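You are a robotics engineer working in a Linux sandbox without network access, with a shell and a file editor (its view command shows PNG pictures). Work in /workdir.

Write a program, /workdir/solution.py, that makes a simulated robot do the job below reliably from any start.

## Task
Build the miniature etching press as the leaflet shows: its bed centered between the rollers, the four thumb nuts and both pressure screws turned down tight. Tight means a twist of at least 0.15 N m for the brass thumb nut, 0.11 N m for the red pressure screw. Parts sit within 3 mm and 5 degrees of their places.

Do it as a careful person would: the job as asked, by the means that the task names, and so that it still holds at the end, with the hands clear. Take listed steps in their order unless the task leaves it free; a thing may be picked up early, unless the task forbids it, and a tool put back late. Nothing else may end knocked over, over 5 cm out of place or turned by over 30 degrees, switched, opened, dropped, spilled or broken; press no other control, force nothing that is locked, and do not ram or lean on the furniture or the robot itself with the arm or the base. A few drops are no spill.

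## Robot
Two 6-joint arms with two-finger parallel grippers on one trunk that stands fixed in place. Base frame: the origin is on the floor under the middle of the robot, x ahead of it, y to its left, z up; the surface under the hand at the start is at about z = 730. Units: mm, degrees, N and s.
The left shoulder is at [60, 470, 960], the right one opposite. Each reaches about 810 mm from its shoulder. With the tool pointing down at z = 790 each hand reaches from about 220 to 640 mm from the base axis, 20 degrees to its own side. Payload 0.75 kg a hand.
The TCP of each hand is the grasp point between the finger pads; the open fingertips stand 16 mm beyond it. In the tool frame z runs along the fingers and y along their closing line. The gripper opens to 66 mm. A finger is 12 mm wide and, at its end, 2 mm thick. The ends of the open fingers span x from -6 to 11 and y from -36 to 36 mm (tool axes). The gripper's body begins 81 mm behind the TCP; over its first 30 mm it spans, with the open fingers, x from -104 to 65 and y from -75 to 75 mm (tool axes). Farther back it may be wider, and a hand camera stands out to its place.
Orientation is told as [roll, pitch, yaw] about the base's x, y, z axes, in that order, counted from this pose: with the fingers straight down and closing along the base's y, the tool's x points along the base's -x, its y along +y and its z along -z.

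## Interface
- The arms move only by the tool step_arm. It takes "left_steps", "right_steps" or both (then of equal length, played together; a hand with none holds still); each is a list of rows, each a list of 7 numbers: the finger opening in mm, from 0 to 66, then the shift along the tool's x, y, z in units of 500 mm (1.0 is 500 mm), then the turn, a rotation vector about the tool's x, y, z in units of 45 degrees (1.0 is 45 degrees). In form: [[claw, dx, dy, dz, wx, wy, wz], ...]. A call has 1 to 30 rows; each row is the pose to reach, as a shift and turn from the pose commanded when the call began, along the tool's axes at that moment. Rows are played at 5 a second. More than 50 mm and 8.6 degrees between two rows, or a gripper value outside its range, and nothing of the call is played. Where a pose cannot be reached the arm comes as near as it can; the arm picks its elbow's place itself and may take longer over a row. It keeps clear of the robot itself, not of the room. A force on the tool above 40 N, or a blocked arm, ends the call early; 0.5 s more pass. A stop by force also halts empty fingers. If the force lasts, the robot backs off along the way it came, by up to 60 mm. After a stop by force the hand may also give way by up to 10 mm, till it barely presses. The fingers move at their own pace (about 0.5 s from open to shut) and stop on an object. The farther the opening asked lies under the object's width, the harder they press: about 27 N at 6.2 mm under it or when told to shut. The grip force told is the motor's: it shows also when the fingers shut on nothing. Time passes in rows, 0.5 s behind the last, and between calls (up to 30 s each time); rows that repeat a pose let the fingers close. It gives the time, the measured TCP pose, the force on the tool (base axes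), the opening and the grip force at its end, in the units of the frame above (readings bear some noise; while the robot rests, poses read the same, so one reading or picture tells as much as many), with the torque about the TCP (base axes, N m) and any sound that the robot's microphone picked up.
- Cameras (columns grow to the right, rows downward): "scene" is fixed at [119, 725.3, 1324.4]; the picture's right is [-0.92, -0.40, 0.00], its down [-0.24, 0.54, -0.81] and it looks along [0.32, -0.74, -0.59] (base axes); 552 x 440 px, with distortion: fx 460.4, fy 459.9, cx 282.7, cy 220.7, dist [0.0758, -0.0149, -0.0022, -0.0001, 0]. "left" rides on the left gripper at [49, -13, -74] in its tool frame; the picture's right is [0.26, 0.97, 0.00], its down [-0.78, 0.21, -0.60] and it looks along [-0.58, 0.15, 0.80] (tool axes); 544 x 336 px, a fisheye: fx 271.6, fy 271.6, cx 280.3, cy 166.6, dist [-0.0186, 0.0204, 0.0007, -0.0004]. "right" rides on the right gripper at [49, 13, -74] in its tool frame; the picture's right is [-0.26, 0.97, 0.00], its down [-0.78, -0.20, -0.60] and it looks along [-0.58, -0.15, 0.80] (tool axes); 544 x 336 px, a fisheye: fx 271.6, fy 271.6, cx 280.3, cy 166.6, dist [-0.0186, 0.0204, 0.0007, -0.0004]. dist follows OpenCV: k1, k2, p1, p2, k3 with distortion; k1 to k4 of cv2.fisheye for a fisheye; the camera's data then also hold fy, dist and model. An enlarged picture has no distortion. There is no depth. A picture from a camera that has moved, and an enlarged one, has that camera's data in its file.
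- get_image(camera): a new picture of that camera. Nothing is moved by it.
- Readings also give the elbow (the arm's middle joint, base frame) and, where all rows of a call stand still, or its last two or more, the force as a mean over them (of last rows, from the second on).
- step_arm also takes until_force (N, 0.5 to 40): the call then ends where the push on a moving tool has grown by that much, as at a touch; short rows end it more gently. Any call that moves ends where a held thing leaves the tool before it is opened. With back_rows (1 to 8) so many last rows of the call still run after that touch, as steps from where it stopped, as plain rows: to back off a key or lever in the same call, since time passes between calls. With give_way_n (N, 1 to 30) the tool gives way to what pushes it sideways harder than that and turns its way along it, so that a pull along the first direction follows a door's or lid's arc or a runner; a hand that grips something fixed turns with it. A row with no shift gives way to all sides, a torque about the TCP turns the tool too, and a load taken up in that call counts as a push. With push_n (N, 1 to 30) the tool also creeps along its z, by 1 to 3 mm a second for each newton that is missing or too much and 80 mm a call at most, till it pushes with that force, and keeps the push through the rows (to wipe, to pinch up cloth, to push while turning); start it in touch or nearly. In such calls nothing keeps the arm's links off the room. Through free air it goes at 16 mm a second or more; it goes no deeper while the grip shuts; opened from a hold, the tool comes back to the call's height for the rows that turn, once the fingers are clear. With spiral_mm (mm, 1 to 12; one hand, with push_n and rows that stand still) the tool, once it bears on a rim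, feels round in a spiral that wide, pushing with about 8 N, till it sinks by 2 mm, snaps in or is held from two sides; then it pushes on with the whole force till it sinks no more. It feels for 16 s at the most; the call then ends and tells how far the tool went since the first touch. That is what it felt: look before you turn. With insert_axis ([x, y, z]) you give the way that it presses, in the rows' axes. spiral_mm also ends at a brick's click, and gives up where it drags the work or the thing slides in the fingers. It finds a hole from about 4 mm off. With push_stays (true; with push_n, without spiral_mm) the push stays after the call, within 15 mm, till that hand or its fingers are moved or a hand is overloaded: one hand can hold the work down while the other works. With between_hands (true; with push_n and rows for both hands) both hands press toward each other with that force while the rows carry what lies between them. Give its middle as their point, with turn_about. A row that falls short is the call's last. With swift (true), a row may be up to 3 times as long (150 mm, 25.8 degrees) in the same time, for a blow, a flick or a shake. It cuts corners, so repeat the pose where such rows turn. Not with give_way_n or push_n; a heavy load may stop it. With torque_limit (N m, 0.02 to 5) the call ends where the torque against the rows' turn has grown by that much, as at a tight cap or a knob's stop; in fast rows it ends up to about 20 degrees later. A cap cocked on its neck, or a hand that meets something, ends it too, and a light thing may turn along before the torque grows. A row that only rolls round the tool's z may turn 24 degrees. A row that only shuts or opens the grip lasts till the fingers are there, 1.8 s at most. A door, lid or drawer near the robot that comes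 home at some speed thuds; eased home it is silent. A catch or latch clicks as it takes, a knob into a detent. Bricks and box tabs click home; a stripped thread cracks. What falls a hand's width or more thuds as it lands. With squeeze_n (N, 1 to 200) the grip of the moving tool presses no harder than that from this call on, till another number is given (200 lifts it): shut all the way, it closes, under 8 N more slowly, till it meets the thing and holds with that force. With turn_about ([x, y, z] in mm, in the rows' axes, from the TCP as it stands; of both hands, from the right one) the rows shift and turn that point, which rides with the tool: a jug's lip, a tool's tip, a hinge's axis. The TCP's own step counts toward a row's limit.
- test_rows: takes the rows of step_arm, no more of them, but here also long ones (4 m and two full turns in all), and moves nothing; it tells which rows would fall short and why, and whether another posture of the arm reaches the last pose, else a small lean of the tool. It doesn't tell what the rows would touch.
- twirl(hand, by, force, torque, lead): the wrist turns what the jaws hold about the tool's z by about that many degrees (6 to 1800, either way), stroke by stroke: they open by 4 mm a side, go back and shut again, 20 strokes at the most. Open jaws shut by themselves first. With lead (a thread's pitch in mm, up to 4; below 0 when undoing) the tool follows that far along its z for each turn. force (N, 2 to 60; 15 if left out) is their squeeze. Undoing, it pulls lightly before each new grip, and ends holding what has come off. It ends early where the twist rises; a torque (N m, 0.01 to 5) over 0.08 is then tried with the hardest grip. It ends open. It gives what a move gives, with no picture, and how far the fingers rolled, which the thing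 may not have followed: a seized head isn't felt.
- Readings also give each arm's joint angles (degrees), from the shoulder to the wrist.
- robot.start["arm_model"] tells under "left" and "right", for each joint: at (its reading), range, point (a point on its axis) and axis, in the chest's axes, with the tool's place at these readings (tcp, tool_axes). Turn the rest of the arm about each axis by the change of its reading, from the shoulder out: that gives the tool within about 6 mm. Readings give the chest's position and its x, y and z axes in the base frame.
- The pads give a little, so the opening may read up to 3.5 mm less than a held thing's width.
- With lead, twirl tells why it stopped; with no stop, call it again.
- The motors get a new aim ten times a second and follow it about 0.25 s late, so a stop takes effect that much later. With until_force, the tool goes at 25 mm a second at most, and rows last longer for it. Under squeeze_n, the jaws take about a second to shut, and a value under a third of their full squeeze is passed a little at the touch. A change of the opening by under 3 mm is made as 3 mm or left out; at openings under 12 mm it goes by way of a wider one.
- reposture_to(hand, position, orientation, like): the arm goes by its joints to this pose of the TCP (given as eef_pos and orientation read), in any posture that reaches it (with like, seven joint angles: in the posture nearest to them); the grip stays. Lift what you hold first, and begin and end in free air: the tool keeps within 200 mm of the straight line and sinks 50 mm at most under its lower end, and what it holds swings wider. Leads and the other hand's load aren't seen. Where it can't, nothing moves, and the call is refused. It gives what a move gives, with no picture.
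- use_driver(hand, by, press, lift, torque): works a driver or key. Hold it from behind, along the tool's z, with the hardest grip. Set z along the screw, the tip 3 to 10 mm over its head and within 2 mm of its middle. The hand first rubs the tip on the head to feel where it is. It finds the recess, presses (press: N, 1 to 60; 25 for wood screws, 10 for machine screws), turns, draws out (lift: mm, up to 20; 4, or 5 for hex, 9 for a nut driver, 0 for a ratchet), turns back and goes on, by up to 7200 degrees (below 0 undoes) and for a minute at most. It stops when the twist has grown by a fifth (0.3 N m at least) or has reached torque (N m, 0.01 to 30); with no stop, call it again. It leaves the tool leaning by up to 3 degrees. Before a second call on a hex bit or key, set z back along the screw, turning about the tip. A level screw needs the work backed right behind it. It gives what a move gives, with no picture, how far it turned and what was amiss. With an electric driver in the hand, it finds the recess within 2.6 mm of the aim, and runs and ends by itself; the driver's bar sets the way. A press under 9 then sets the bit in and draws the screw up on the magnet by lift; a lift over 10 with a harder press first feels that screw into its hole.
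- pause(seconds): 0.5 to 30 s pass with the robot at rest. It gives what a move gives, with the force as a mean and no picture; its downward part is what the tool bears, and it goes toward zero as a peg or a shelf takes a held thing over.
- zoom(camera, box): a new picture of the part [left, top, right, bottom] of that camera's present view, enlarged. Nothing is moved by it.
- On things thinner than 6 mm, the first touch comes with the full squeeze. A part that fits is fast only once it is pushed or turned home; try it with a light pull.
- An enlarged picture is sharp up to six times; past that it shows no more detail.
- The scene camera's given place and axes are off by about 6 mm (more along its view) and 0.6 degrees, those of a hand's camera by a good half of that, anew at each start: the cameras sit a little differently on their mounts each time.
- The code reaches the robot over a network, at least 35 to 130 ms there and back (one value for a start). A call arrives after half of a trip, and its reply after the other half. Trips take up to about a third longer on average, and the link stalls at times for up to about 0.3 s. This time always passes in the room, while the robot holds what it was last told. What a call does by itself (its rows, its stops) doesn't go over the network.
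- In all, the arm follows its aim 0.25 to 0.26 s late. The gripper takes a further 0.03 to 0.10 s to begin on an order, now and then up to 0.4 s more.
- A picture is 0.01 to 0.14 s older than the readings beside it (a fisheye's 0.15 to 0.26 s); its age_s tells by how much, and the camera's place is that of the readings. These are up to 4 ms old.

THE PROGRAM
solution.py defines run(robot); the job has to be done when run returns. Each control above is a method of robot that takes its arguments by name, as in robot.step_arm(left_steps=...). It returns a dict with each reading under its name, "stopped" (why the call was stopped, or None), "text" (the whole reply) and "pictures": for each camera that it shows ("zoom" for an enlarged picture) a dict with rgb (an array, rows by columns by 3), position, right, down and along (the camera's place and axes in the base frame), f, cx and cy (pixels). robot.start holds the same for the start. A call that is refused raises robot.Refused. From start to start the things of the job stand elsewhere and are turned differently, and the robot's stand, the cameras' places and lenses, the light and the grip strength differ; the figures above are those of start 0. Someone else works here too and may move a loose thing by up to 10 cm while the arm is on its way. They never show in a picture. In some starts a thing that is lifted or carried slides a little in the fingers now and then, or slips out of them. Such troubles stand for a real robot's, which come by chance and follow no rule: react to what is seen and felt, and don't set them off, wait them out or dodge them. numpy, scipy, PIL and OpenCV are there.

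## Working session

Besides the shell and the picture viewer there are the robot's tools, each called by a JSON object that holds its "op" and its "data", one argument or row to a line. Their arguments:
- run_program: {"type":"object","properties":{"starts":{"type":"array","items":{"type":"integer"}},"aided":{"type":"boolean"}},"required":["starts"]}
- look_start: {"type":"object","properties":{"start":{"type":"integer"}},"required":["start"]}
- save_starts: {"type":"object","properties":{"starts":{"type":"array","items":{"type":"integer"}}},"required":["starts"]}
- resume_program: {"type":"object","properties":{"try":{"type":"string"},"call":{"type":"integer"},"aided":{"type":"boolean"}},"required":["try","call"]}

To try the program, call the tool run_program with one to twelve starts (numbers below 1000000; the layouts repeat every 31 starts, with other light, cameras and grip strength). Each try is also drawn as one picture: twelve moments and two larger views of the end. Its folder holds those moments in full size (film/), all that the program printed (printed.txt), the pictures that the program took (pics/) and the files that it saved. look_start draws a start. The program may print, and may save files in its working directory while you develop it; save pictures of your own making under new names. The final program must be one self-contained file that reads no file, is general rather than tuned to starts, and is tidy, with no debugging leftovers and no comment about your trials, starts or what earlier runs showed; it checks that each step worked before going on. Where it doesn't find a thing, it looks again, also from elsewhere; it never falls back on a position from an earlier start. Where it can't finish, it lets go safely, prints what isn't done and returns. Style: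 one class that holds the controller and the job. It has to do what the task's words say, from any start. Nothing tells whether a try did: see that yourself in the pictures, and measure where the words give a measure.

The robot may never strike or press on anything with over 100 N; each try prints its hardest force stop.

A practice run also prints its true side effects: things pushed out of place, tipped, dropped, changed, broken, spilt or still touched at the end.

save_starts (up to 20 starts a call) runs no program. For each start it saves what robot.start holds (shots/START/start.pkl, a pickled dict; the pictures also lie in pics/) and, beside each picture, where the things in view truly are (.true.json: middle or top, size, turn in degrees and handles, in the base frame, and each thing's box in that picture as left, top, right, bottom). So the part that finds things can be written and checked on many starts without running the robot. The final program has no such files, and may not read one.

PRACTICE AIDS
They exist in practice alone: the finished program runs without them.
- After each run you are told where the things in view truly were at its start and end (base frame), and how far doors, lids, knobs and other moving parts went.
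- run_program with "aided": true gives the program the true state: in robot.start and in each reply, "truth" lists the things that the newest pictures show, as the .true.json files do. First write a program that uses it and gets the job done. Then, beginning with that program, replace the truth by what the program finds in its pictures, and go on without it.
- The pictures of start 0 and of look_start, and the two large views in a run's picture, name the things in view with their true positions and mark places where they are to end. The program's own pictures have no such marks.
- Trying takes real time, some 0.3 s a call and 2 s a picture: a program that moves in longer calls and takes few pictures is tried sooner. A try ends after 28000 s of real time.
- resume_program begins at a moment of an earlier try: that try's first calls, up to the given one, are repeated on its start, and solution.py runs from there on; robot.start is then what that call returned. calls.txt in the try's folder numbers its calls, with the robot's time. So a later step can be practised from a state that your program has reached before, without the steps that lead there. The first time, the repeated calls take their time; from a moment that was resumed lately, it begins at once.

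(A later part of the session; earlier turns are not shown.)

```bash
cd /workdir; cat src/e_look.py
```

```text
    # ------------------------------------------------------------ looking

    def zoom(self, arm, point, radius):
        """An enlarged picture of what lies within radius of a point given in the camera's axes."""
        u, v = project(arm.lens, point)[0]
        half = np.clip(272 * radius / norm(point), 36, 166)
        u, v = np.clip(u, half, 543 - half), np.clip(v, half, 335 - half)
        box = [int(u - half), int(v - half), int(u + half), int(v + half)]
        return make_view(self.call('zoom', camera=arm.name, box=box)['pictures']['zoom'])

    def zoom_on(self, arm, thing, doubt):
        return self.zoom(arm, apply(inv(self.camera(arm)), thing.pose[:3, 3]), 1.1 * thing.kind.shape.radius + doubt + 4)

    def calibrate_eye(self, arm):
        """Finds how the camera sits on the hand from the fingers in its picture."""
        self.set_opening(arm, 30)
        fingers, nominal = tip_shape(self.width(arm)), inv(EYES[arm.name])
        view = self.zoom(arm, nominal[:3, 3], 45)
        best = max((fit(view, fingers, pose, (), stiffness((5, 5, 5, .35, .35, .35)), (20, 16, 12, 8, 5, 3, 2, 2), nominal)
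                    for pose in search(view, fingers, [nominal @ shift(z=z) for z in (-5, 0, 5)], (), 70, blur=8)),
                   key=lambda found: found.score)
        if best.score > .7:
            arm.eye = inv(best.pose)
        self.set_opening(arm, 66)
        return best.score > .7

    def vantage(self, arm, point, distance, turn=0., lean=0.):
        """A tool pose that shows the point between the open fingers, leaning out as far as the reach asks."""
        across = np.cross(np.subtract(point, shoulder(arm.side)), UP)
        for more in range(0, 80, 3):
            pose = twist([0, 0, 0, *unit(across) * (lean + more)]) @ rot('z', turn) @ DOWN
            pose = placed(pose, point - pose[:3, :3] @ (arm.eye[:3, 3] + distance * unit([-.4, 0, 1])))
            if norm(wrist(arm.side, pose)) < REACH - 10:
                break
        return pose

    def blockers(self, arm, thing):
        """What may hide a thing from the camera, in the camera's axes."""
        back = inv(self.camera(arm))
        found = [(finger_shape(self.width(arm)), inv(arm.eye), .8)]
        for other in self.things:
            if other is arm.held and other is not thing:
                found.append((other.kind.shape, inv(arm.eye) @ arm.grip, .5))
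            elif other is not thing and other.pose is not None and (
                    thing.pose is None or norm(other.pose[:3, 3] - thing.pose[:3, 3]) < 200):
                found.append((other.kind.shape, back @ other.pose, .3))
        return found

    def recognise(self, arm, view, thing, poses, doubt, tilt=2.):
        """The best fit of a thing near one of the poses, which may be off by doubt mm, and how well the colours agree."""
        shape, back, blockers = thing.kind.shape, inv(self.camera(arm)), self.blockers(arm, thing)
        poses = [back @ pose for pose in poses]
        scale = view.f[0] / norm(poses[0][:3, 3])
        wide = doubt > 2 and (len(poses) > 1 or doubt * scale > 12)
        if wide:
            poses = search(view, shape, poses, blockers, int(min(doubt * scale, 200)) + 4, keep=min(len(poses), 5))
        slack = (10, 10, 2 * tilt, tilt, tilt, 15) if doubt > 2 else (doubt, doubt, doubt / 2, tilt, tilt, tilt)
        fits = [fit(view, shape, pose, blockers, stiffness(slack, inv(back) @ pose),
                    (16, 12, 8, 5, 3, 2, 2, 2) if wide else (8, 5, 3, 2, 2, 2)) for pose in poses]
        found = max(fits, key=lambda found: found.score * min(len(found.points) / 40, 1), default=Record(score=0., good=False))
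        if fits and thing is self.frame:
            found = polish(view, shape, found, blockers, stiffness((10, 10, 4, 2, 2, 4), inv(back) @ found.pose))
        if fits:
            masks = colours(view, arm.table)
            found.tint, found.bare = (share_on(mask, view, found.pose, found.points)
                                      for mask in (grown(masks[thing.kind.colour], 4), ~grown(~masks['table'], 3)))
            found.good = found.score > thing.kind.merit - .05 and found.tint >= thing.kind.tint and found.bare < .25 and len(found.points) > 25
        return found

    def absorb(self, arm, found, thing):
        """Corrects the belief about the joints by a fit of a thing whose height and tilt are known."""
        sight = unit(inv(found.pose)[:3, 3]) * norm(found.pose[:3, 3]) * .004
        noise = np.linalg.inv(found.information) + np.diag([.15] * 3 + [.1 if thing is self.frame else 1.5] * 3) ** 2
        noise[:3, :3] += np.outer(sight, sight)
        whiten, root = np.linalg.cholesky(np.linalg.inv(noise)).T, np.linalg.cholesky(self.doubt)
        joints, known = self.read_joints(arm), placed(thing.pose, [0, 0, thing.pose[2, 3]])
        seen = self.camera(arm) @ found.pose
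        turn = untwist(seen @ inv(known))[5]

        def unpack(x):
            belief = self.belief + root @ x[:15]
            if thing is self.frame:
                return belief, shift(*belief[12:14], TABLE) @ rot('z', belief[14])
            return belief, shift(*(seen[:2, 3] + x[15:17])) @ rot('z', turn + x[17]) @ known

        def misfit(x):
            belief, pose = unpack(x)
            camera = forward(arm.side, joints + belief[arm.slots]) @ arm.eye
            return np.r_[whiten @ untwist(inv(camera @ found.pose) @ pose), x[:15], x[15:] / 100]

        solved = least_squares(misfit, np.zeros(18), method='lm')
        self.belief, thing.pose = unpack(solved.x)
        self.doubt = root @ np.linalg.inv(solved.jac.T @ solved.jac)[:15, :15] @ root.T
        self.settle()
        return 2 * solved.cost

    def settle(self):
        """Moves the frame to where it is believed to be, and with it and the roller rest what rides on them."""
        self.frame.pose = shift(*self.belief[12:14], TABLE) @ rot('z', self.belief[14])
        for thing in self.things:
            if thing.host:
                thing.pose = thing.host.pose @ thing.seat

    def loosen_frame(self, mm, degrees):
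        self.doubt[12:, 12:] += np.diag([mm, mm, degrees]) ** 2

    def see_frame(self, arm, doubt=10., turns=(0,), tilt=2.):
        view = self.zoom(arm, apply(inv(self.camera(arm)) @ self.frame.pose, [0, 0, 45]), 105 + doubt)
        found = self.recognise(arm, view, self.frame, [self.frame.pose @ rot('z', t) for t in turns], doubt, tilt)
        seen = found.score > .6 and len(found.points) > 35
        if seen:
            self.absorb(arm, found, self.frame)
        return seen

    def see(self, arm, thing, doubt=10.):
        """Finds a thing again near where it is believed to rest."""
        if thing is self.frame:
            self.loosen_frame(.5, .3)
            return self.see_frame(arm, doubt)
        if thing.host:
            if self.see(arm, thing.host, doubt):
                return self.see_seated(arm, thing, 4. if thing.host is self.frame else 1.)
            return thing.host is self.frame and self.see_seated(arm, thing, 6.)
        found = self.recognise(arm, self.zoom_on(arm, thing, doubt), thing, [thing.pose], max(doubt, 3))
        if found.good:
            self.absorb(arm, found, thing)
        return found.good

    def see_seated(self, arm, thing, doubt):
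        """Measures how a part lies on its host; a view that leaves its place open in some direction doesn't count."""
        view = self.zoom_on(arm, thing, doubt)
        found = max((self.recognise(arm, view, thing, [thing.pose], slack, slack / 2) for slack in {min(doubt, 2), doubt}),
                    key=lambda found: found.good * found.score)
        seen = found.good and np.linalg.inv(found.information).diagonal()[:3].max() < 1.7
        if seen and thing.host is self.frame:
            thing.pose = self.camera(arm) @ found.pose
            thing.seat = inv(self.frame.pose) @ thing.pose
        return seen

    def see_held(self, arm, doubt=1.):
        """Measures how the held part sits in the fingers."""
        shape, back, arm.held.pose = arm.held.kind.shape, inv(arm.eye), self.tool(arm) @ arm.grip
        view = self.zoom(arm, apply(back, arm.grip[:3, 3]), 1.1 * shape.radius + 6)
        blockers, stiff = self.blockers(arm, arm.held), stiffness((3, .7, 3, 2, 8, 3), arm.grip)
        starts = [back @ arm.grip]
        if doubt > 1:
            turned = [back @ shift(z=16) @ rot('y', a) @ shift(z=-16) @ arm.grip for a in range(-20, 21, 5)]
            starts += search(view, shape, turned, blockers, int(doubt * view.f[0] / 105), keep=3)
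        found = max((fit(view, shape, pose, blockers, stiff, (12, 8, 5, 3, 2, 2, 2, 2)) for pose in starts),
                    key=lambda found: found.score)
        self.trace_held(arm, view, found)
        seen = found.score > min(.5, arm.held.kind.merit - .05)
        if seen:
            arm.grip = nearest_alike(arm.held.kind, arm.eye @ found.pose, arm.grip)
        return seen

    def overview(self, arm):
        """A whole picture, where each of its pixels meets the table's level, and which of them do so nearby."""
        view, camera = make_view(self.call('get_image', camera=arm.name)['pictures'][arm.name]), self.camera(arm)
        ground = ground_points(view, camera)
        cells = cells_of(ground)
        return view, ground, ((cells > 0) & (cells < MAP_SIZE)).all(2) & (np.linalg.norm(ground - camera[:3, 3], axis=2) < 620)

    def learn_table(self, arm):
        view, _, near = self.overview(arm)
        arm.table = np.median(view.tone[near & (view.tone[..., 0] > 4.5)][:, 1:], axis=0)

    def patches(self, arm):
        """Patches of colour in a whole picture that no known thing explains, largest first."""
        (view, ground, near), camera = self.overview(arm), self.camera(arm)
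        masks = colours(view, arm.table)
        self.bare[tuple(cells_of(ground[near & ~grown(~masks['table'], 1)]).T)] = True
        for thing in self.things:
            body = silhouette(view, thing.kind.shape, inv(camera) @ thing.pose) & near
            if thing is not self.frame and thing.host is not self.frame and body.sum() > 40 and masks['table'][body].mean() > .75:
                self.forget(thing)
        size = np.abs(np.cross(np.gradient(ground, axis=0), np.gradient(ground, axis=1))[..., 2])
        found = []
        covers = [(thing.kind, grown(silhouette(view, thing.kind.shape, inv(camera) @ thing.pose), 3)) for thing in self.things]
        for colour in sorted({kind.colour for kind in KINDS}):
            mask = masks[colour] & near
            for kind, cover in covers:
                if kind is not BLOCK or colour != SCREW.colour:
                    mask &= ~cover
            mask = cv2.morphologyEx(mask.astype(np.uint8), cv2.MORPH_OPEN, np.ones((2, 2), np.uint8)) > 0
            count, labels = cv2.connectedComponents(grown(mask, 3).astype(np.uint8))
            for label in np.flatnonzero(np.bincount(labels[mask], size[mask], count) > 40):
                patch = (labels == label) & mask
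                around = grown(patch, 7) & ~grown(patch, 4)
                if (masks['table'] | masks['wood'])[around].mean() > .4 and patch.sum() > 12:
                    ray = camera[:3, :3] @ rays(view, np.argwhere(patch).mean(0)[::-1])[0]
                    found.append(Record(colour=colour, area=size[patch].sum(), ray=ray,
                                        spot=camera[:3, 3] + ray * (TABLE + 10 - camera[2, 3]) / ray[2]))
        return sorted(found, key=lambda patch: -patch.area)

    def guesses(self, kind, patch, rest):
        """Poses in which a thing of that kind would make this patch of colour."""
        poses = []
        for turn in range(0, 360, 10 if kind.shape.radius < 60 else 5):
            pose = shift(z=TABLE) @ rot('z', turn) @ rest
            if poses and difference(kind, pose, poses[0])[1] < 2:
                break
            spot = apply(pose, kind.middle)
            poses.append(shift(*(patch.spot + patch.ray * (spot[2] - patch.spot[2]) / patch.ray[2] - spot)) @ pose)
        return poses

    def identify(self, arm, patch, kinds):
        """Looks closely at a patch of colour and adds the thing that makes it, if it is of one of the kinds."""
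        trials = [(kind, rest is kind.rests[0], self.guesses(kind, patch, rest)) for kind in kinds for rest in kind.rests
                  if kind.colour == patch.colour and kind.area[0] < patch.area < kind.area[1]]
        if not trials:
            return
        radius = max(kind.shape.radius * (1.7 if kind is WHEEL else 1.1) for kind, _, _ in trials)
        view = self.zoom(arm, apply(inv(self.camera(arm)), patch.spot), radius + 15)
        mask, results = colours(view, arm.table)[patch.colour], []
        for kind, usual, poses in trials:
            thing = a_thing(kind, poses[0])
            found = self.recognise(arm, view, thing, poses, 6 + .3 * kind.shape.radius)
            if found.score:
                body, seen = silhouette(view, kind.shape, found.pose), self.camera(arm) @ found.pose
                thing.pose = min(poses, key=lambda pose: norm(untwist(inv(pose) @ seen)[3:]) + abs(pose[2, 3] - seen[2, 3]))
                found.inside = (mask & body).sum() / ((mask & grown(body, 20)).sum() + 1)
                results.append((found.good * found.score * found.inside * (1 if usual else .85), found, thing))
        if results:
            merit, found, thing = max(results, key=lambda result: result[0])
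            self.trace(arm, view, found, thing, patch)
            if merit > thing.kind.merit and found.whole > .7 and len(found.points) > 40:
                self.admit(arm, found, thing)

    def admit(self, arm, found, thing):
        """Adds a new thing, unless a larger one stands in that place; smaller ones there were seen wrongly."""
        pose = placed(self.camera(arm) @ found.pose, [*(self.camera(arm) @ found.pose)[:2, 3], thing.pose[2, 3]])
        rivals = [other for other in self.things if other.host is not self.frame and {other.kind.name, thing.kind.name} != {SCREW.name, BLOCK.name}
                  and norm((other.pose - pose)[:3, 3]) < 200 and gap(thing.kind.shape, pose, other.kind.shape, other.pose, 1) < -2]
        if all(other.kind.shape.radius < thing.kind.shape.radius for other in rivals):
            for other in rivals:
                self.forget(other)
            self.absorb(arm, found, thing)
            self.things.append(thing)

    def find_rollers(self, arm, rest):
        """Tries the rollers in each free cradle of their rest."""
        view = self.zoom_on(arm, rest, 10)
        for kind in WHEEL, ROLLER:
            things = [a_thing(kind, cradle, rest) for cradle in CRADLES if kind in self.missing() and not any(
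                other.host is rest and other.seat[0, 3] == cradle[0, 3] for other in self.things)]
            fits = [(self.recognise(arm, view, thing, [thing.pose], 1.5, .5), thing) for thing in things]
            fits = [(found.score, thing) for found, thing in fits if found.good and (kind is ROLLER or found.tint > .25)]
            if fits:
                self.things.append(max(fits, key=lambda option: option[0])[1])
            elif things:
                self.last_places.setdefault(kind.name, rest.pose[:2, 3])
                return

    def forget(self, thing):
        gone = [other for other in self.things if other is thing or other.host is thing]
        self.last_places.update({other.kind.name: other.pose[:2, 3] for other in gone})
        self.things = [other for other in self.things if all(other is not one for one in gone)]

    def knows(self, thing):
        return any(other is thing for other in self.things)

    def missing(self):
        return [kind for kind in KINDS if sum(thing.kind is kind for thing in self.things) < kind.count]

    def table_outline(self):
        """The corners of as much of the table's top as has been seen."""
        bare = cv2.morphologyEx(self.bare.astype(np.uint8), cv2.MORPH_CLOSE, np.ones((3, 3), np.uint8))
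        cells = np.argwhere(cv2.morphologyEx(bare, cv2.MORPH_OPEN, np.ones((7, 7), np.uint8)))
        return cv2.convexHull((MAP_CORNER + CELL * (cells + .5)).astype(np.float32))

    def scan(self, arm):
        """Looks for the things that are missing in what the camera now shows."""
        patches, outline = self.patches(arm), self.table_outline()
        for patch in patches:
            if (patch.ray[2] < -.68 and cv2.pointPolygonTest(outline, patch.spot[:2].tolist(), True) > 4
                    and not any(norm(bridge.pose[:3, 3] - patch.spot) < 20 for bridge in self.loose(BRIDGE))):
                self.identify(arm, patch, [kind for kind in self.missing() if kind not in (WHEEL, ROLLER) or kind.name in self.last_places])
        for rest in self.loose(REST) if WHEEL in self.missing() or ROLLER in self.missing() else ():
            if inside(arm.lens, project(arm.lens, apply(inv(self.camera(arm)), rest.pose[:3, 3])), 50)[0] and self.see(arm, rest):
                self.find_rollers(arm, rest)

    def loose(self, kind):
        return [thing for thing in self.things if thing.kind is kind and thing.host is not self.frame]

    def look_for(self, kind):
        """Looks round the place where a thing was last lost, then everywhere."""
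        place = self.last_places.get(kind.name, self.middle)
        arm = self.left if place[1] > 0 else self.right
        for distance, turn in (260, 0), (340, -70), (340, 60):
            if kind in self.missing():
                self.travel(arm, self.vantage(arm, [*place, TABLE], distance, turn * arm.side, -15))
                self.scan(arm)
        if kind in self.missing():
            self.survey()

    def find_frame(self, arm):
        """Looks for the frame in a whole picture."""
        self.things = []
        for patch in self.patches(arm):
            if patch.colour == FRAME.colour and patch.area > FRAME.area[0] / 2:
                pose = self.guesses(FRAME, patch, FRAME.rests[0])[0]
                self.frame = a_thing(FRAME, pose)
                self.belief[12:] = *pose[:2, 3], 0
                self.loosen_frame(60, 30)
                if self.see_frame(arm, 50, range(-60, 61, 8), 8):
                    self.things, self.middle = [self.frame], self.frame.pose[:2, 3]
                    return True
        self.frame = None
        return False

    def calibrate(self):
        """Finds the frame, and from it how far the readings of both arms are off."""
        for arm in self.arms:
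            self.reposture(arm, shift(330, 400 * arm.side, TABLE + 270) @ rot('y', 15) @ DOWN)
        for arm in self.arms:
            self.calibrate_eye(arm)
            for x, y in (270, 70), (270, -20), (340, 150), (400, 40):
                self.travel(arm, shift(x, y * arm.side, TABLE + 260) @ rot('y', 10) @ DOWN)
                self.learn_table(arm)
                if self.see_frame(arm, 70, range(-12, 13, 6), 8) if self.frame else self.find_frame(arm):
                    break
            for turn, lean in (-70, 0), (35, 25), (-25, 0):
                self.travel(arm, self.vantage(arm, apply(self.frame.pose, [0, 0, 40]), 290, turn * arm.side, lean))
                self.see_frame(arm, 30, (-4, 0, 4), 4)

    def survey(self):
        """Looks over the table till every thing is found."""
        x0, y0 = self.middle
        for turn, distance in (0, 370), (-60, 300), (50, 300):
            for arm in self.arms:
                for x, y in (-170, 30), (-130, 260), (90, 300), (90, 130):
                    if self.missing() or not turn:
                        self.travel(arm, self.vantage(arm, [x0 + x, y0 + y * arm.side, TABLE], distance, turn * arm.side, -15))
                        self.scan(arm)
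            if not self.missing():
                return

    def trace(self, *args):
        pass

    def trace_held(self, *args):
        pass
```

```bash
cd /workdir; cat src/f_plan.py
```

```text
    # ------------------------------------------------------------ choosing grasps

    def strain(self, arm, tool):
        """How awkward a tool pose is for the arm; infinite where it is out of reach."""
        if tool[2, 2] > -.62 or not self.reaches(arm, tool):
            return np.inf
        joints = inverse(arm.side, tool)
        return ((angle(-tool[:3, 2], UP) / 22) ** 2 + max(0., norm(wrist(arm.side, tool)) - 560) / 25
                + (joints[3] / 70) ** 2 + (joints[5] / 160) ** 4)

    def is_free(self, arm, tool, opening, thing, margin=2.5):
        """Whether the hand can come straight down to this pose without touching anything but the thing."""
        hand = hand_shape(round(opening))
        if apply(tool, hand.corners)[:, 2].min() < TABLE + .5 or gap(hand, self.aim(arm, tool), PLATFORM, np.eye(4), 7) < 6:
            return False
        return all(gap(hand, shift(z=up) @ tool, other.kind.shape, other.pose, margin + 1) > margin
                   for other in self.things if other is not thing and (thing is None or other.host is not thing)
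                   and norm(other.pose[:2, 3] - tool[:2, 3]) < 250
                   for up in (0, 20, 45))

    def easiest(self, arm, tools, opening, thing, margin=2.5, bound=np.inf):
        """The least awkward of the tool poses that is free, with its cost."""
        for cost, tool in sorted(((self.strain(arm, tool), tool) for tool in tools), key=lambda option: option[0])[:30]:
            if cost < bound and self.is_free(arm, tool, opening, thing, margin):
                return cost, tool
        return np.inf, None

    def easiest_goal(self, arm, thing, grip, width, goals, bound=np.inf):
        """Of the goals, each a cost and a pose, the one that a thing held like this is best brought to."""
        best = None
        for extra, goal in goals:
            if extra < bound:
                tools = [goal @ turn @ inv(grip) for turn in thing.kind.alike]
                cost, tool = self.easiest(arm, tools, width + 5, thing, .5, bound - extra)
                if tool is not None:
                    bound, best = extra + cost, tool @ grip
        return (np.inf if best is None else bound), best

    def plan(self, thing, choices, goals):
        """The best way to take a thing so that it can be brought to one of the goals."""
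        options, best = [], Record(cost=np.inf)
        for arm, grasp in product(self.arms, choices):
            tools = [thing.pose @ turn @ grasp.tool for turn in thing.kind.alike]
            options.append((grasp.cost + min(self.strain(arm, tool) for tool in tools), arm, grasp, tools))
        for least, arm, grasp, tools in sorted(options, key=lambda option: option[0]):
            if least >= best.cost:
                break
            cost, tool = self.easiest(arm, tools, min(grasp.width + 14, 66), thing)
            if tool is not None:
                cost += grasp.cost
                cost += self.easiest_goal(arm, thing, grasp.grip, grasp.width, goals, best.cost - cost)[0]
                if cost < best.cost:
                    best = Record(cost=cost, arm=arm, thing=thing, width=grasp.width, tool=inv(thing.pose) @ tool, grip=grasp.grip)
        return best

    def room_for(self, thing):
        """For each cell of the table: how far it is from other things, from unseen ground and from the frame's ways."""
        free = cv2.morphologyEx(self.bare.astype(np.uint8), cv2.MORPH_CLOSE, np.ones((3, 3), np.uint8))
        for other in sorted(self.things, key=lambda other: other is not thing):
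            outline = cv2.convexHull(cells_of(apply(other.pose, other.kind.shape.corners))[:, ::-1].astype(np.int32))
            cv2.fillConvexPoly(free, outline, int(other is thing))
        x, y = self.frame.pose[:2, 3]
        (_, low), (far, high) = cells_of(np.array([[0, min(y, -25) - 95], [x + 105, max(y, 0) + 85]]))
        free[:far, low:high] = 0
        return cv2.distanceTransform(free, cv2.DIST_L2, 5) * CELL

    def resting_places(self, thing):
        """Free poses to put a thing aside in, each with a cost: upright, or else lying so that it can be stood up next."""
        kind, goals, room = thing.kind, [], self.room_for(thing)
        if kind is SCREW:
            goals = [(0., holder.pose @ hole.pose) for holder in self.loose(BLOCK) for hole in self.free_holes(holder, thing)]
        spots = np.array(list(product(range(260, 620, 20), range(-480, 481, 20), [TABLE])))
        away = np.min([np.linalg.norm((spots - shoulder(side))[:, :2], axis=1) for side in (-1, home_side(kind))], axis=0)
        for rest in kind.rests[kind is SCREW:]:
            for turn in range(0, 360, 360 if kind is NUT and rest[2, 2] > .9 else 30) if rest[2, 2] > -.9 else ():
                pose = rot('z', turn) @ rest
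                cells = cells_of(spots[:, None] + apply(pose, edges(kind.shape, 16.)[0]))
                free = room[cells[..., 0], cells[..., 1]].min(1)
                costs = np.maximum(np.abs(away - 400) - 65, 0) / 25 + np.maximum(45 - free, 0) / 10 + 1e3 * (free < 16)
                for side in 1, -1:
                    for k in np.argsort(costs + 1e3 * (spots[:, 1] * side < 0))[:3]:
                        if costs[k] < 1e3 and spots[k, 1] * side > 0:
                            awry = abs(wrap(heading(pose[:2, 2]) - heading(shoulder(side) - spots[k])))
                            goals.append((costs[k] + (0 if rest[2, 2] > .9 else 30 + awry / 15), shift(*spots[k]) @ pose))
        return sorted(goals, key=lambda goal: goal[0])

    def free_holes(self, holder, screw):
        return [hole for hole in HOLES if all(other is screw or norm((holder.pose @ hole.pose - other.pose)[:3, 3]) > 15
                                              for other in self.loose(SCREW))]

    # ------------------------------------------------------------ taking and letting go

    def hover(self, arm, tool, thing):
        """Brings the hand near a grasp, with the thing in view."""
        for back in 70, 55, 40, 25:
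            pose = self.drawn_in(arm, shift(z=70 - back) @ tool @ shift(z=-back))
            if self.is_free(arm, pose, arm.opening, thing):
                break
        self.travel(arm, pose)

    def close_in(self, plan):
        """Brings the open fingers round a thing as planned, by sight."""
        arm, thing, before = plan.arm, plan.thing, plan.thing.pose
        arm.opening = min(plan.width + 14, 66)
        self.hover(arm, before @ plan.tool, thing)
        for attempt in range(6):
            if not self.see(arm, thing, 3 if attempt else 18):
                self.forget(thing)
                raise RuntimeError('the %s is not where it was' % thing.kind.name)
            if not attempt:
                self.scan(arm)
            tool = nearest_alike(thing.kind, thing.pose, before) @ plan.tool
            if not self.is_free(arm, tool, arm.opening, thing, 1.):
                raise RuntimeError('there is no room for the fingers')
            if attempt and norm((tool - self.tool(arm))[:2, 3]) < .9 + .2 * attempt:
                break
            top = apply(thing.pose, thing.kind.shape.corners * [1, thing.kind is not WHEEL, 1])[:, 2].max()
            clear = min(top + 4 - apply(tool, [0, 0, 16])[2], 22)
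            self.hop(arm, shift(z=clear) @ tool, share=.6 if attempt else 1.)
        if self.sink(arm, (self.tool(arm) - tool)[2, 3]) > 2.5:
            raise RuntimeError('the fingers met something')

    def take(self, plan):
        """Grasps a thing as planned, lifts it and measures how it sits in the fingers."""
        arm, thing = plan.arm, plan.thing
        self.close_in(plan)
        self.set_opening(arm, 0)
        if abs(self.width(arm) - plan.width + 1) > 3:
            raise RuntimeError('the grasp missed')
        arm.held, arm.span, thing.host = thing, self.width(arm), None
        arm.grip = aligned(nearest_alike(thing.kind, inv(self.tool(arm)) @ thing.pose, plan.grip), plan.grip[1, :3], [0, 1, 0])
        arm.grip[1, 3] = plan.grip[1, 3]
        self.doubt[arm.slots, arm.slots] += np.eye(6) * .15
        self.rise(arm, 40)
        self.check_hold(arm, 4)

    def holds(self, arm):
        return arm.held is not None and abs(self.width(arm) - arm.span) < 4

    def check_hold(self, arm, doubt=1.):
        if not (self.holds(arm) and (self.see_held(arm, doubt) or self.see_held(arm, 12))):
            raise RuntimeError('the part has slipped')

    def let_go(self, arm):
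        """Opens the fingers a little and draws them straight up."""
        thing, arm.held = arm.held, None
        thing.pose = self.tool(arm) @ arm.grip
        self.set_opening(arm, min(arm.span + 9, 66))
        self.rise(arm, 40)

    def put_aside(self, arm):
        """Sets the held thing down on a free spot, a screw in its block if it can."""
        thing = arm.held
        _, arm.goal = self.easiest_goal(arm, thing, arm.grip, arm.span, self.resting_places(thing))
        if arm.goal is None:
            raise RuntimeError('there is no place to put the %s' % thing.kind.name)
        if thing.kind is SCREW and arm.goal[2, 2] > .9:
            holder = self.loose(BLOCK)[0]
            self.insert(arm, holder, min(HOLES, key=lambda hole: norm((holder.pose @ hole.pose - arm.goal)[:3, 3])))
        else:
            self.travel(arm, shift(z=60) @ arm.goal @ inv(arm.grip))
            self.check_hold(arm)
            self.hop(arm, shift(z=8) @ arm.goal @ inv(arm.grip))
            self.sink(arm, (self.tool(arm) @ arm.grip - arm.goal)[2, 3] + 2, 3)
        self.let_go(arm)
        thing.pose = placed(arm.goal, [*thing.pose[:2, 3], arm.goal[2, 3]])
        if not self.see(arm, thing, 8):
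            self.forget(thing)

    def plan_relay(self, thing):
        return self.plan(thing, thing.kind.handles or thing.kind.grasps, self.resting_places(thing))

    def relay(self, things):
        """Moves whichever of the things is easiest to a better place."""
        plan = min((self.plan_relay(thing) for thing in things), key=lambda plan: plan.cost)
        if plan.cost == np.inf:
            raise RuntimeError('the %s is out of reach' % things[0].kind.name)
        self.take(plan)
        self.put_aside(plan.arm)

    # ------------------------------------------------------------ bringing the frame into reach

    def stretch(self, frame):
        """How far a wrist must be from its shoulder to work at all seats; a hand may lean a little unless it has to screw."""
        return max(norm(apply(frame @ seat.pose, [0, 0, seat.entry + HAND + 15]) - shoulder(home_side(seat.kind))) - lean
                   for seats, lean in ((LAID, 12), (SCREWED, 0)) for seat in seats)

    def in_the_way(self, start, way, margin):
        """The things that the frame would come near on a straight way."""
        poses = [shift(*np.multiply(way, share)) @ start for share in np.linspace(0, 1, int(norm(way) / 40) + 2)]
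        return [thing for thing in self.things if thing is not self.frame and thing.host is not self.frame and any(
            gap(FRAME.shape, pose, thing.kind.shape, thing.pose, margin + 1) < margin for pose in poses
            if norm((pose - thing.pose)[:2, 3]) < 130 + thing.kind.shape.radius)]

    def hemmed_in(self, way):
        """The things that would be much harder to take once the frame has gone that way and the press is built."""
        near = [thing for thing in self.things if thing.kind.handles and not thing.host
                and norm((thing.pose - self.frame.pose)[:2, 3] - way) < 170 + thing.kind.shape.radius]
        now, things = [self.plan_relay(thing).cost for thing in near], self.things
        self.things = things + [a_thing(seat.kind, seat.pose, self.frame) for seat in LAID + SCREWED if seat.kind is not LOWER]
        self.belief[12:14] += way
        self.settle()
        then = [self.plan_relay(thing).cost for thing in near]
        self.things = things
        self.belief[12:14] -= way
        self.settle()
        return [thing for thing, before, after in zip(near, now, then) if after > before + 3]

    def station(self, start):
        """How good the best place to work is that the frame can be shoved to sideways, and its y."""
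        options = [(max(self.stretch(shift(y=way) @ start), EASY) + abs(way) / 20 + 6 * (way != 0), way)
                   for way in [0, *range(-240, -7, 4), *range(8, 241, 4)]]
        for cost, way in sorted(options):
            first = np.sign(way) * 8
            if way == 0 or all(thing.kind.handles for thing in self.in_the_way(shift(y=first) @ start, (0, way - first), 12)):
                return cost, start[1, 3] + way

    def nearest_x(self):
        """How near the robot the frame is best brought, without leaving the table."""
        edge = MAP_CORNER[0] + CELL * np.argmax(self.bare.sum(1) > self.bare.sum(1).max() / 3)
        options = [(self.station(placed(self.frame.pose, [x, self.frame.pose[1, 3], TABLE]))[0] - x / 4, x)
                   for x in {max(x, edge + 50) for x in (TOW_END, 298, 284, 270)}]
        return min(min(options)[1], self.frame.pose[0, 3])

    def handle_for(self, way):
        """The arm, its opening and the tool's pose in the frame's axes with which to move the frame along x or y."""
        if way[0]:
            tools = grasps((68.1 if self.frame.pose[0, 3] + way[0] < TOW_END - 1 else -68.1, 0, 32), 26, 90, (0, -10, 10))
        else:
            side = -np.sign(way[1])
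            tools = grasps((0, side * 59, 21), 66, 90, (side * 23, side * 30, side * 40))
        start = self.frame.pose
        ends = start, shift(*way) @ start
        options = [(grasp.cost + sum(self.strain(arm, end @ grasp.tool) for end in ends), arm, grasp) for arm, grasp in product(self.arms, tools)]
        for cost, arm, grasp in sorted(options, key=lambda option: option[0]):
            if (cost < np.inf and self.is_free(arm, start @ grasp.tool, grasp.width, None)
                    and self.is_free(arm, ends[1] @ grasp.tool, grasp.width, self.frame)):
                return arm, grasp.width, grasp.tool
        raise RuntimeError('the frame is out of reach')

    def drive(self, arm, way, lift):
        """Forces the tool along a level line in short steps, steering the soft arm by where it has got to."""
        start, ahead, command = self.tool(arm)[:3, 3], unit([*way, 0]), shift(z=lift) @ arm.command
        for _ in range(int(norm(way) / 10) + 8):
            off = self.tool(arm)[:3, 3] - start
            left = norm(way) - off @ ahead
            if left < 2:
                break
            off -= ahead * (off @ ahead)
            ease = 0 if lift else np.clip(.5 * (self.reading[arm.name + '_ft_force'][2] + 1) - .4 * off[2], -5, 7)
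            command = shift(*(ahead * min(max(left, 5), 11) - off * [.6, .6, 0] + ease * UP)) @ command
            self.play(arm, [blend(arm.command, command, .5), command])

    def move_frame(self, way):
        """Tows the frame by a wall, easing its weight, or shoves it sideways with both fingertips."""
        arm, arm.opening, handle = self.handle_for(way)
        towing = way[0] != 0
        self.travel(arm, self.drawn_in(arm, shift(z=110) @ self.frame.pose @ handle))
        self.scan(arm)
        if not self.see(arm, self.frame, 15) or self.in_the_way(self.frame.pose, way, 9):
            raise RuntimeError("the frame's way isn't clear")
        tool = self.frame.pose @ handle
        self.hop(arm, self.drawn_in(arm, shift(z=80) @ tool), 20)
        for _ in range(2):
            self.hop(arm, shift(z=25) @ tool, 70, .6)
        if self.sink(arm, (self.tool(arm) - tool)[2, 3]) > 4:
            raise RuntimeError('the fingers met the frame')
        try:
            if towing:
                self.set_opening(arm, 0)
            self.drive(arm, way + unit(way) * (0 if towing else 6), 17 if towing else 0)
        finally:
            moved, arm.droop = (self.tool(arm) - tool)[:2, 3], DROOP
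            self.glide(arm, [shift(*-unit(way) * (0 if towing else 6)) @ self.tool(arm)], 15)
            if towing:
                self.set_opening(arm, 26)
            self.rise(arm, 100)
            self.belief[12:14] += moved
            self.settle()
            self.loosen_frame(20, 15)
            self.see_frame(arm, 20, range(-24, 25, 6))

    def bring_frame(self, axis, goal):
        """Clears the frame's way and moves it to that x or y."""
        for _ in range(16):
            way = np.eye(2)[axis] * (goal - self.frame.pose[axis, 3])
            if norm(way) < 6 or axis == 0 and way[0] > 0:
                way = np.zeros(2)
            elif axis == 0 and goal < TOW_END < self.frame.pose[0, 3] - 20:
                way[0] += TOW_END - goal
            blockers = [thing for thing in self.in_the_way(self.frame.pose, way, 14) if thing.kind.handles] or self.hemmed_in(way)
            if blockers:
                self.relay(blockers)
            elif way.any():
                self.move_frame(way)
            else:
                return
        raise RuntimeError("the frame didn't come")

    # ------------------------------------------------------------ putting parts in place

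    def miss(self, arm, host, seat):
        """How far the held part is shifted and turned from its place, in the base's axes."""
        place, pose = self.place_for(arm, host, seat), self.tool(arm) @ arm.grip
        return np.r_[(pose - place)[:3, 3], untwist(nearest_alike(seat.kind, pose, place) @ inv(place))[3:]]

    def place_for(self, arm, host, seat):
        return nearest_alike(seat.kind, host.pose @ seat.pose, arm.goal)

    def over(self, arm, host, seat, height):
        """The tool's pose with the held part so high over its place."""
        return shift(z=height) @ self.place_for(arm, host, seat) @ inv(arm.grip)

    def insert(self, arm, host, seat):
        """Lines the held part up by sight and lowers it lightly, anew each time it lands on an edge."""
        low = (host.pose @ seat.pose)[2, 3] + seat.entry + seat.kind.shape.corners[:, 2].min()
        rise = max(30., apply(host.pose, host.kind.shape.corners)[:, 2].max() + 3 - low)
        self.travel(arm, self.drawn_in(arm, self.over(arm, host, seat, seat.entry + rise + 10)))
        for attempt in range(20):
            if attempt < 2 or attempt % 3 == 0:
                self.check_hold(arm)
                if not self.see(arm, host, 2 if attempt else 12):
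                    raise RuntimeError("the %s can't be seen" % host.kind.name)
            miss = self.miss(arm, host, seat)
            if attempt and norm(miss[:2]) < 1.1 and miss[2] < seat.entry + 10 and norm(miss[3:]) < 2:
                for height in max(seat.entry - 4, seat.drop), seat.drop:
                    short = self.sink(arm, self.miss(arm, host, seat)[2] - height, 3)
                    if short > 1.8:
                        break
                else:
                    return
                self.rise(arm, max(seat.entry + 6 - self.miss(arm, host, seat)[2], 0))
            if not attempt and rise > 30:
                self.hop(arm, self.drawn_in(arm, self.over(arm, host, seat, seat.entry + rise - 15)), 20)
            self.hop(arm, self.over(arm, host, seat, seat.entry + 3), rise, .5 if attempt else 1.)
        raise RuntimeError("the %s doesn't go in" % seat.kind.name)

    def fetch(self, seat):
        """Takes a part for the seat in hand, after moving it to a handier place if need be."""
        goals = [(0., shift(z=seat.drop) @ self.frame.pose @ seat.pose)]
        for _ in range(6):
            for arm in self.arms:
                if arm.held:
                    _, arm.goal = self.easiest_goal(arm, arm.held, arm.grip, arm.span, goals, 8)
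                    if arm.held.kind is seat.kind and arm.goal is not None:
                        return arm
                    self.put_aside(arm)
            if seat.kind in self.missing():
                self.look_for(seat.kind)
            things = [thing for thing in self.things if thing.kind is seat.kind and not thing.done]
            things = [thing for thing in things if thing.host is self.frame] or things
            if not things:
                raise RuntimeError("a %s can't be found" % seat.kind.name)
            plans = [plan for plan in (self.plan(thing, seat.kind.grasps, goals) for thing in things) if plan.cost < 6]
            if plans:
                self.take(min(plans, key=lambda plan: plan.cost - plan.thing.pose[1, 3] * seat.pose[1, 3] / 2000))
            else:
                self.relay(things)
        raise RuntimeError("a %s can't be taken" % seat.kind.name)

    def is_seated(self, arm, thing, seat):
        """Looks at a part in the frame, from other sides too if need be, and tells whether it is in its place."""
        for turn in None, -60, 30, -20:
            if turn is not None:
                self.travel(arm, self.vantage(arm, thing.pose[:3, 3], 230, turn * arm.side))
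            thing.seat = nearest_alike(seat.kind, seat.pose, thing.seat)
            if self.see(arm, self.frame, 3 if turn is None else 10) and self.see_seated(arm, thing, 4.):
                off, turned = difference(seat.kind, thing.seat, seat.pose)
                self.note('seated', seat.kind.name, off, turned, untwist(inv(nearest_alike(seat.kind, seat.pose, thing.seat)) @ thing.seat))
                if off < seat.slack and turned < 3.5:
                    return True
        if not self.see_seated(arm, thing, 15):
            self.forget(thing)
        return False

    def lay(self, seat):
        """Puts a part in its place and checks that it has stayed there."""
        arm = self.fetch(seat)
        thing = arm.held
        self.insert(arm, self.frame, seat)
        self.let_go(arm)
        thing.host, thing.seat = self.frame, inv(self.frame.pose) @ thing.pose
        thing.done = self.is_seated(arm, thing, seat)
        if not thing.done:
            raise RuntimeError("the %s isn't down in its place" % seat.kind.name)
```

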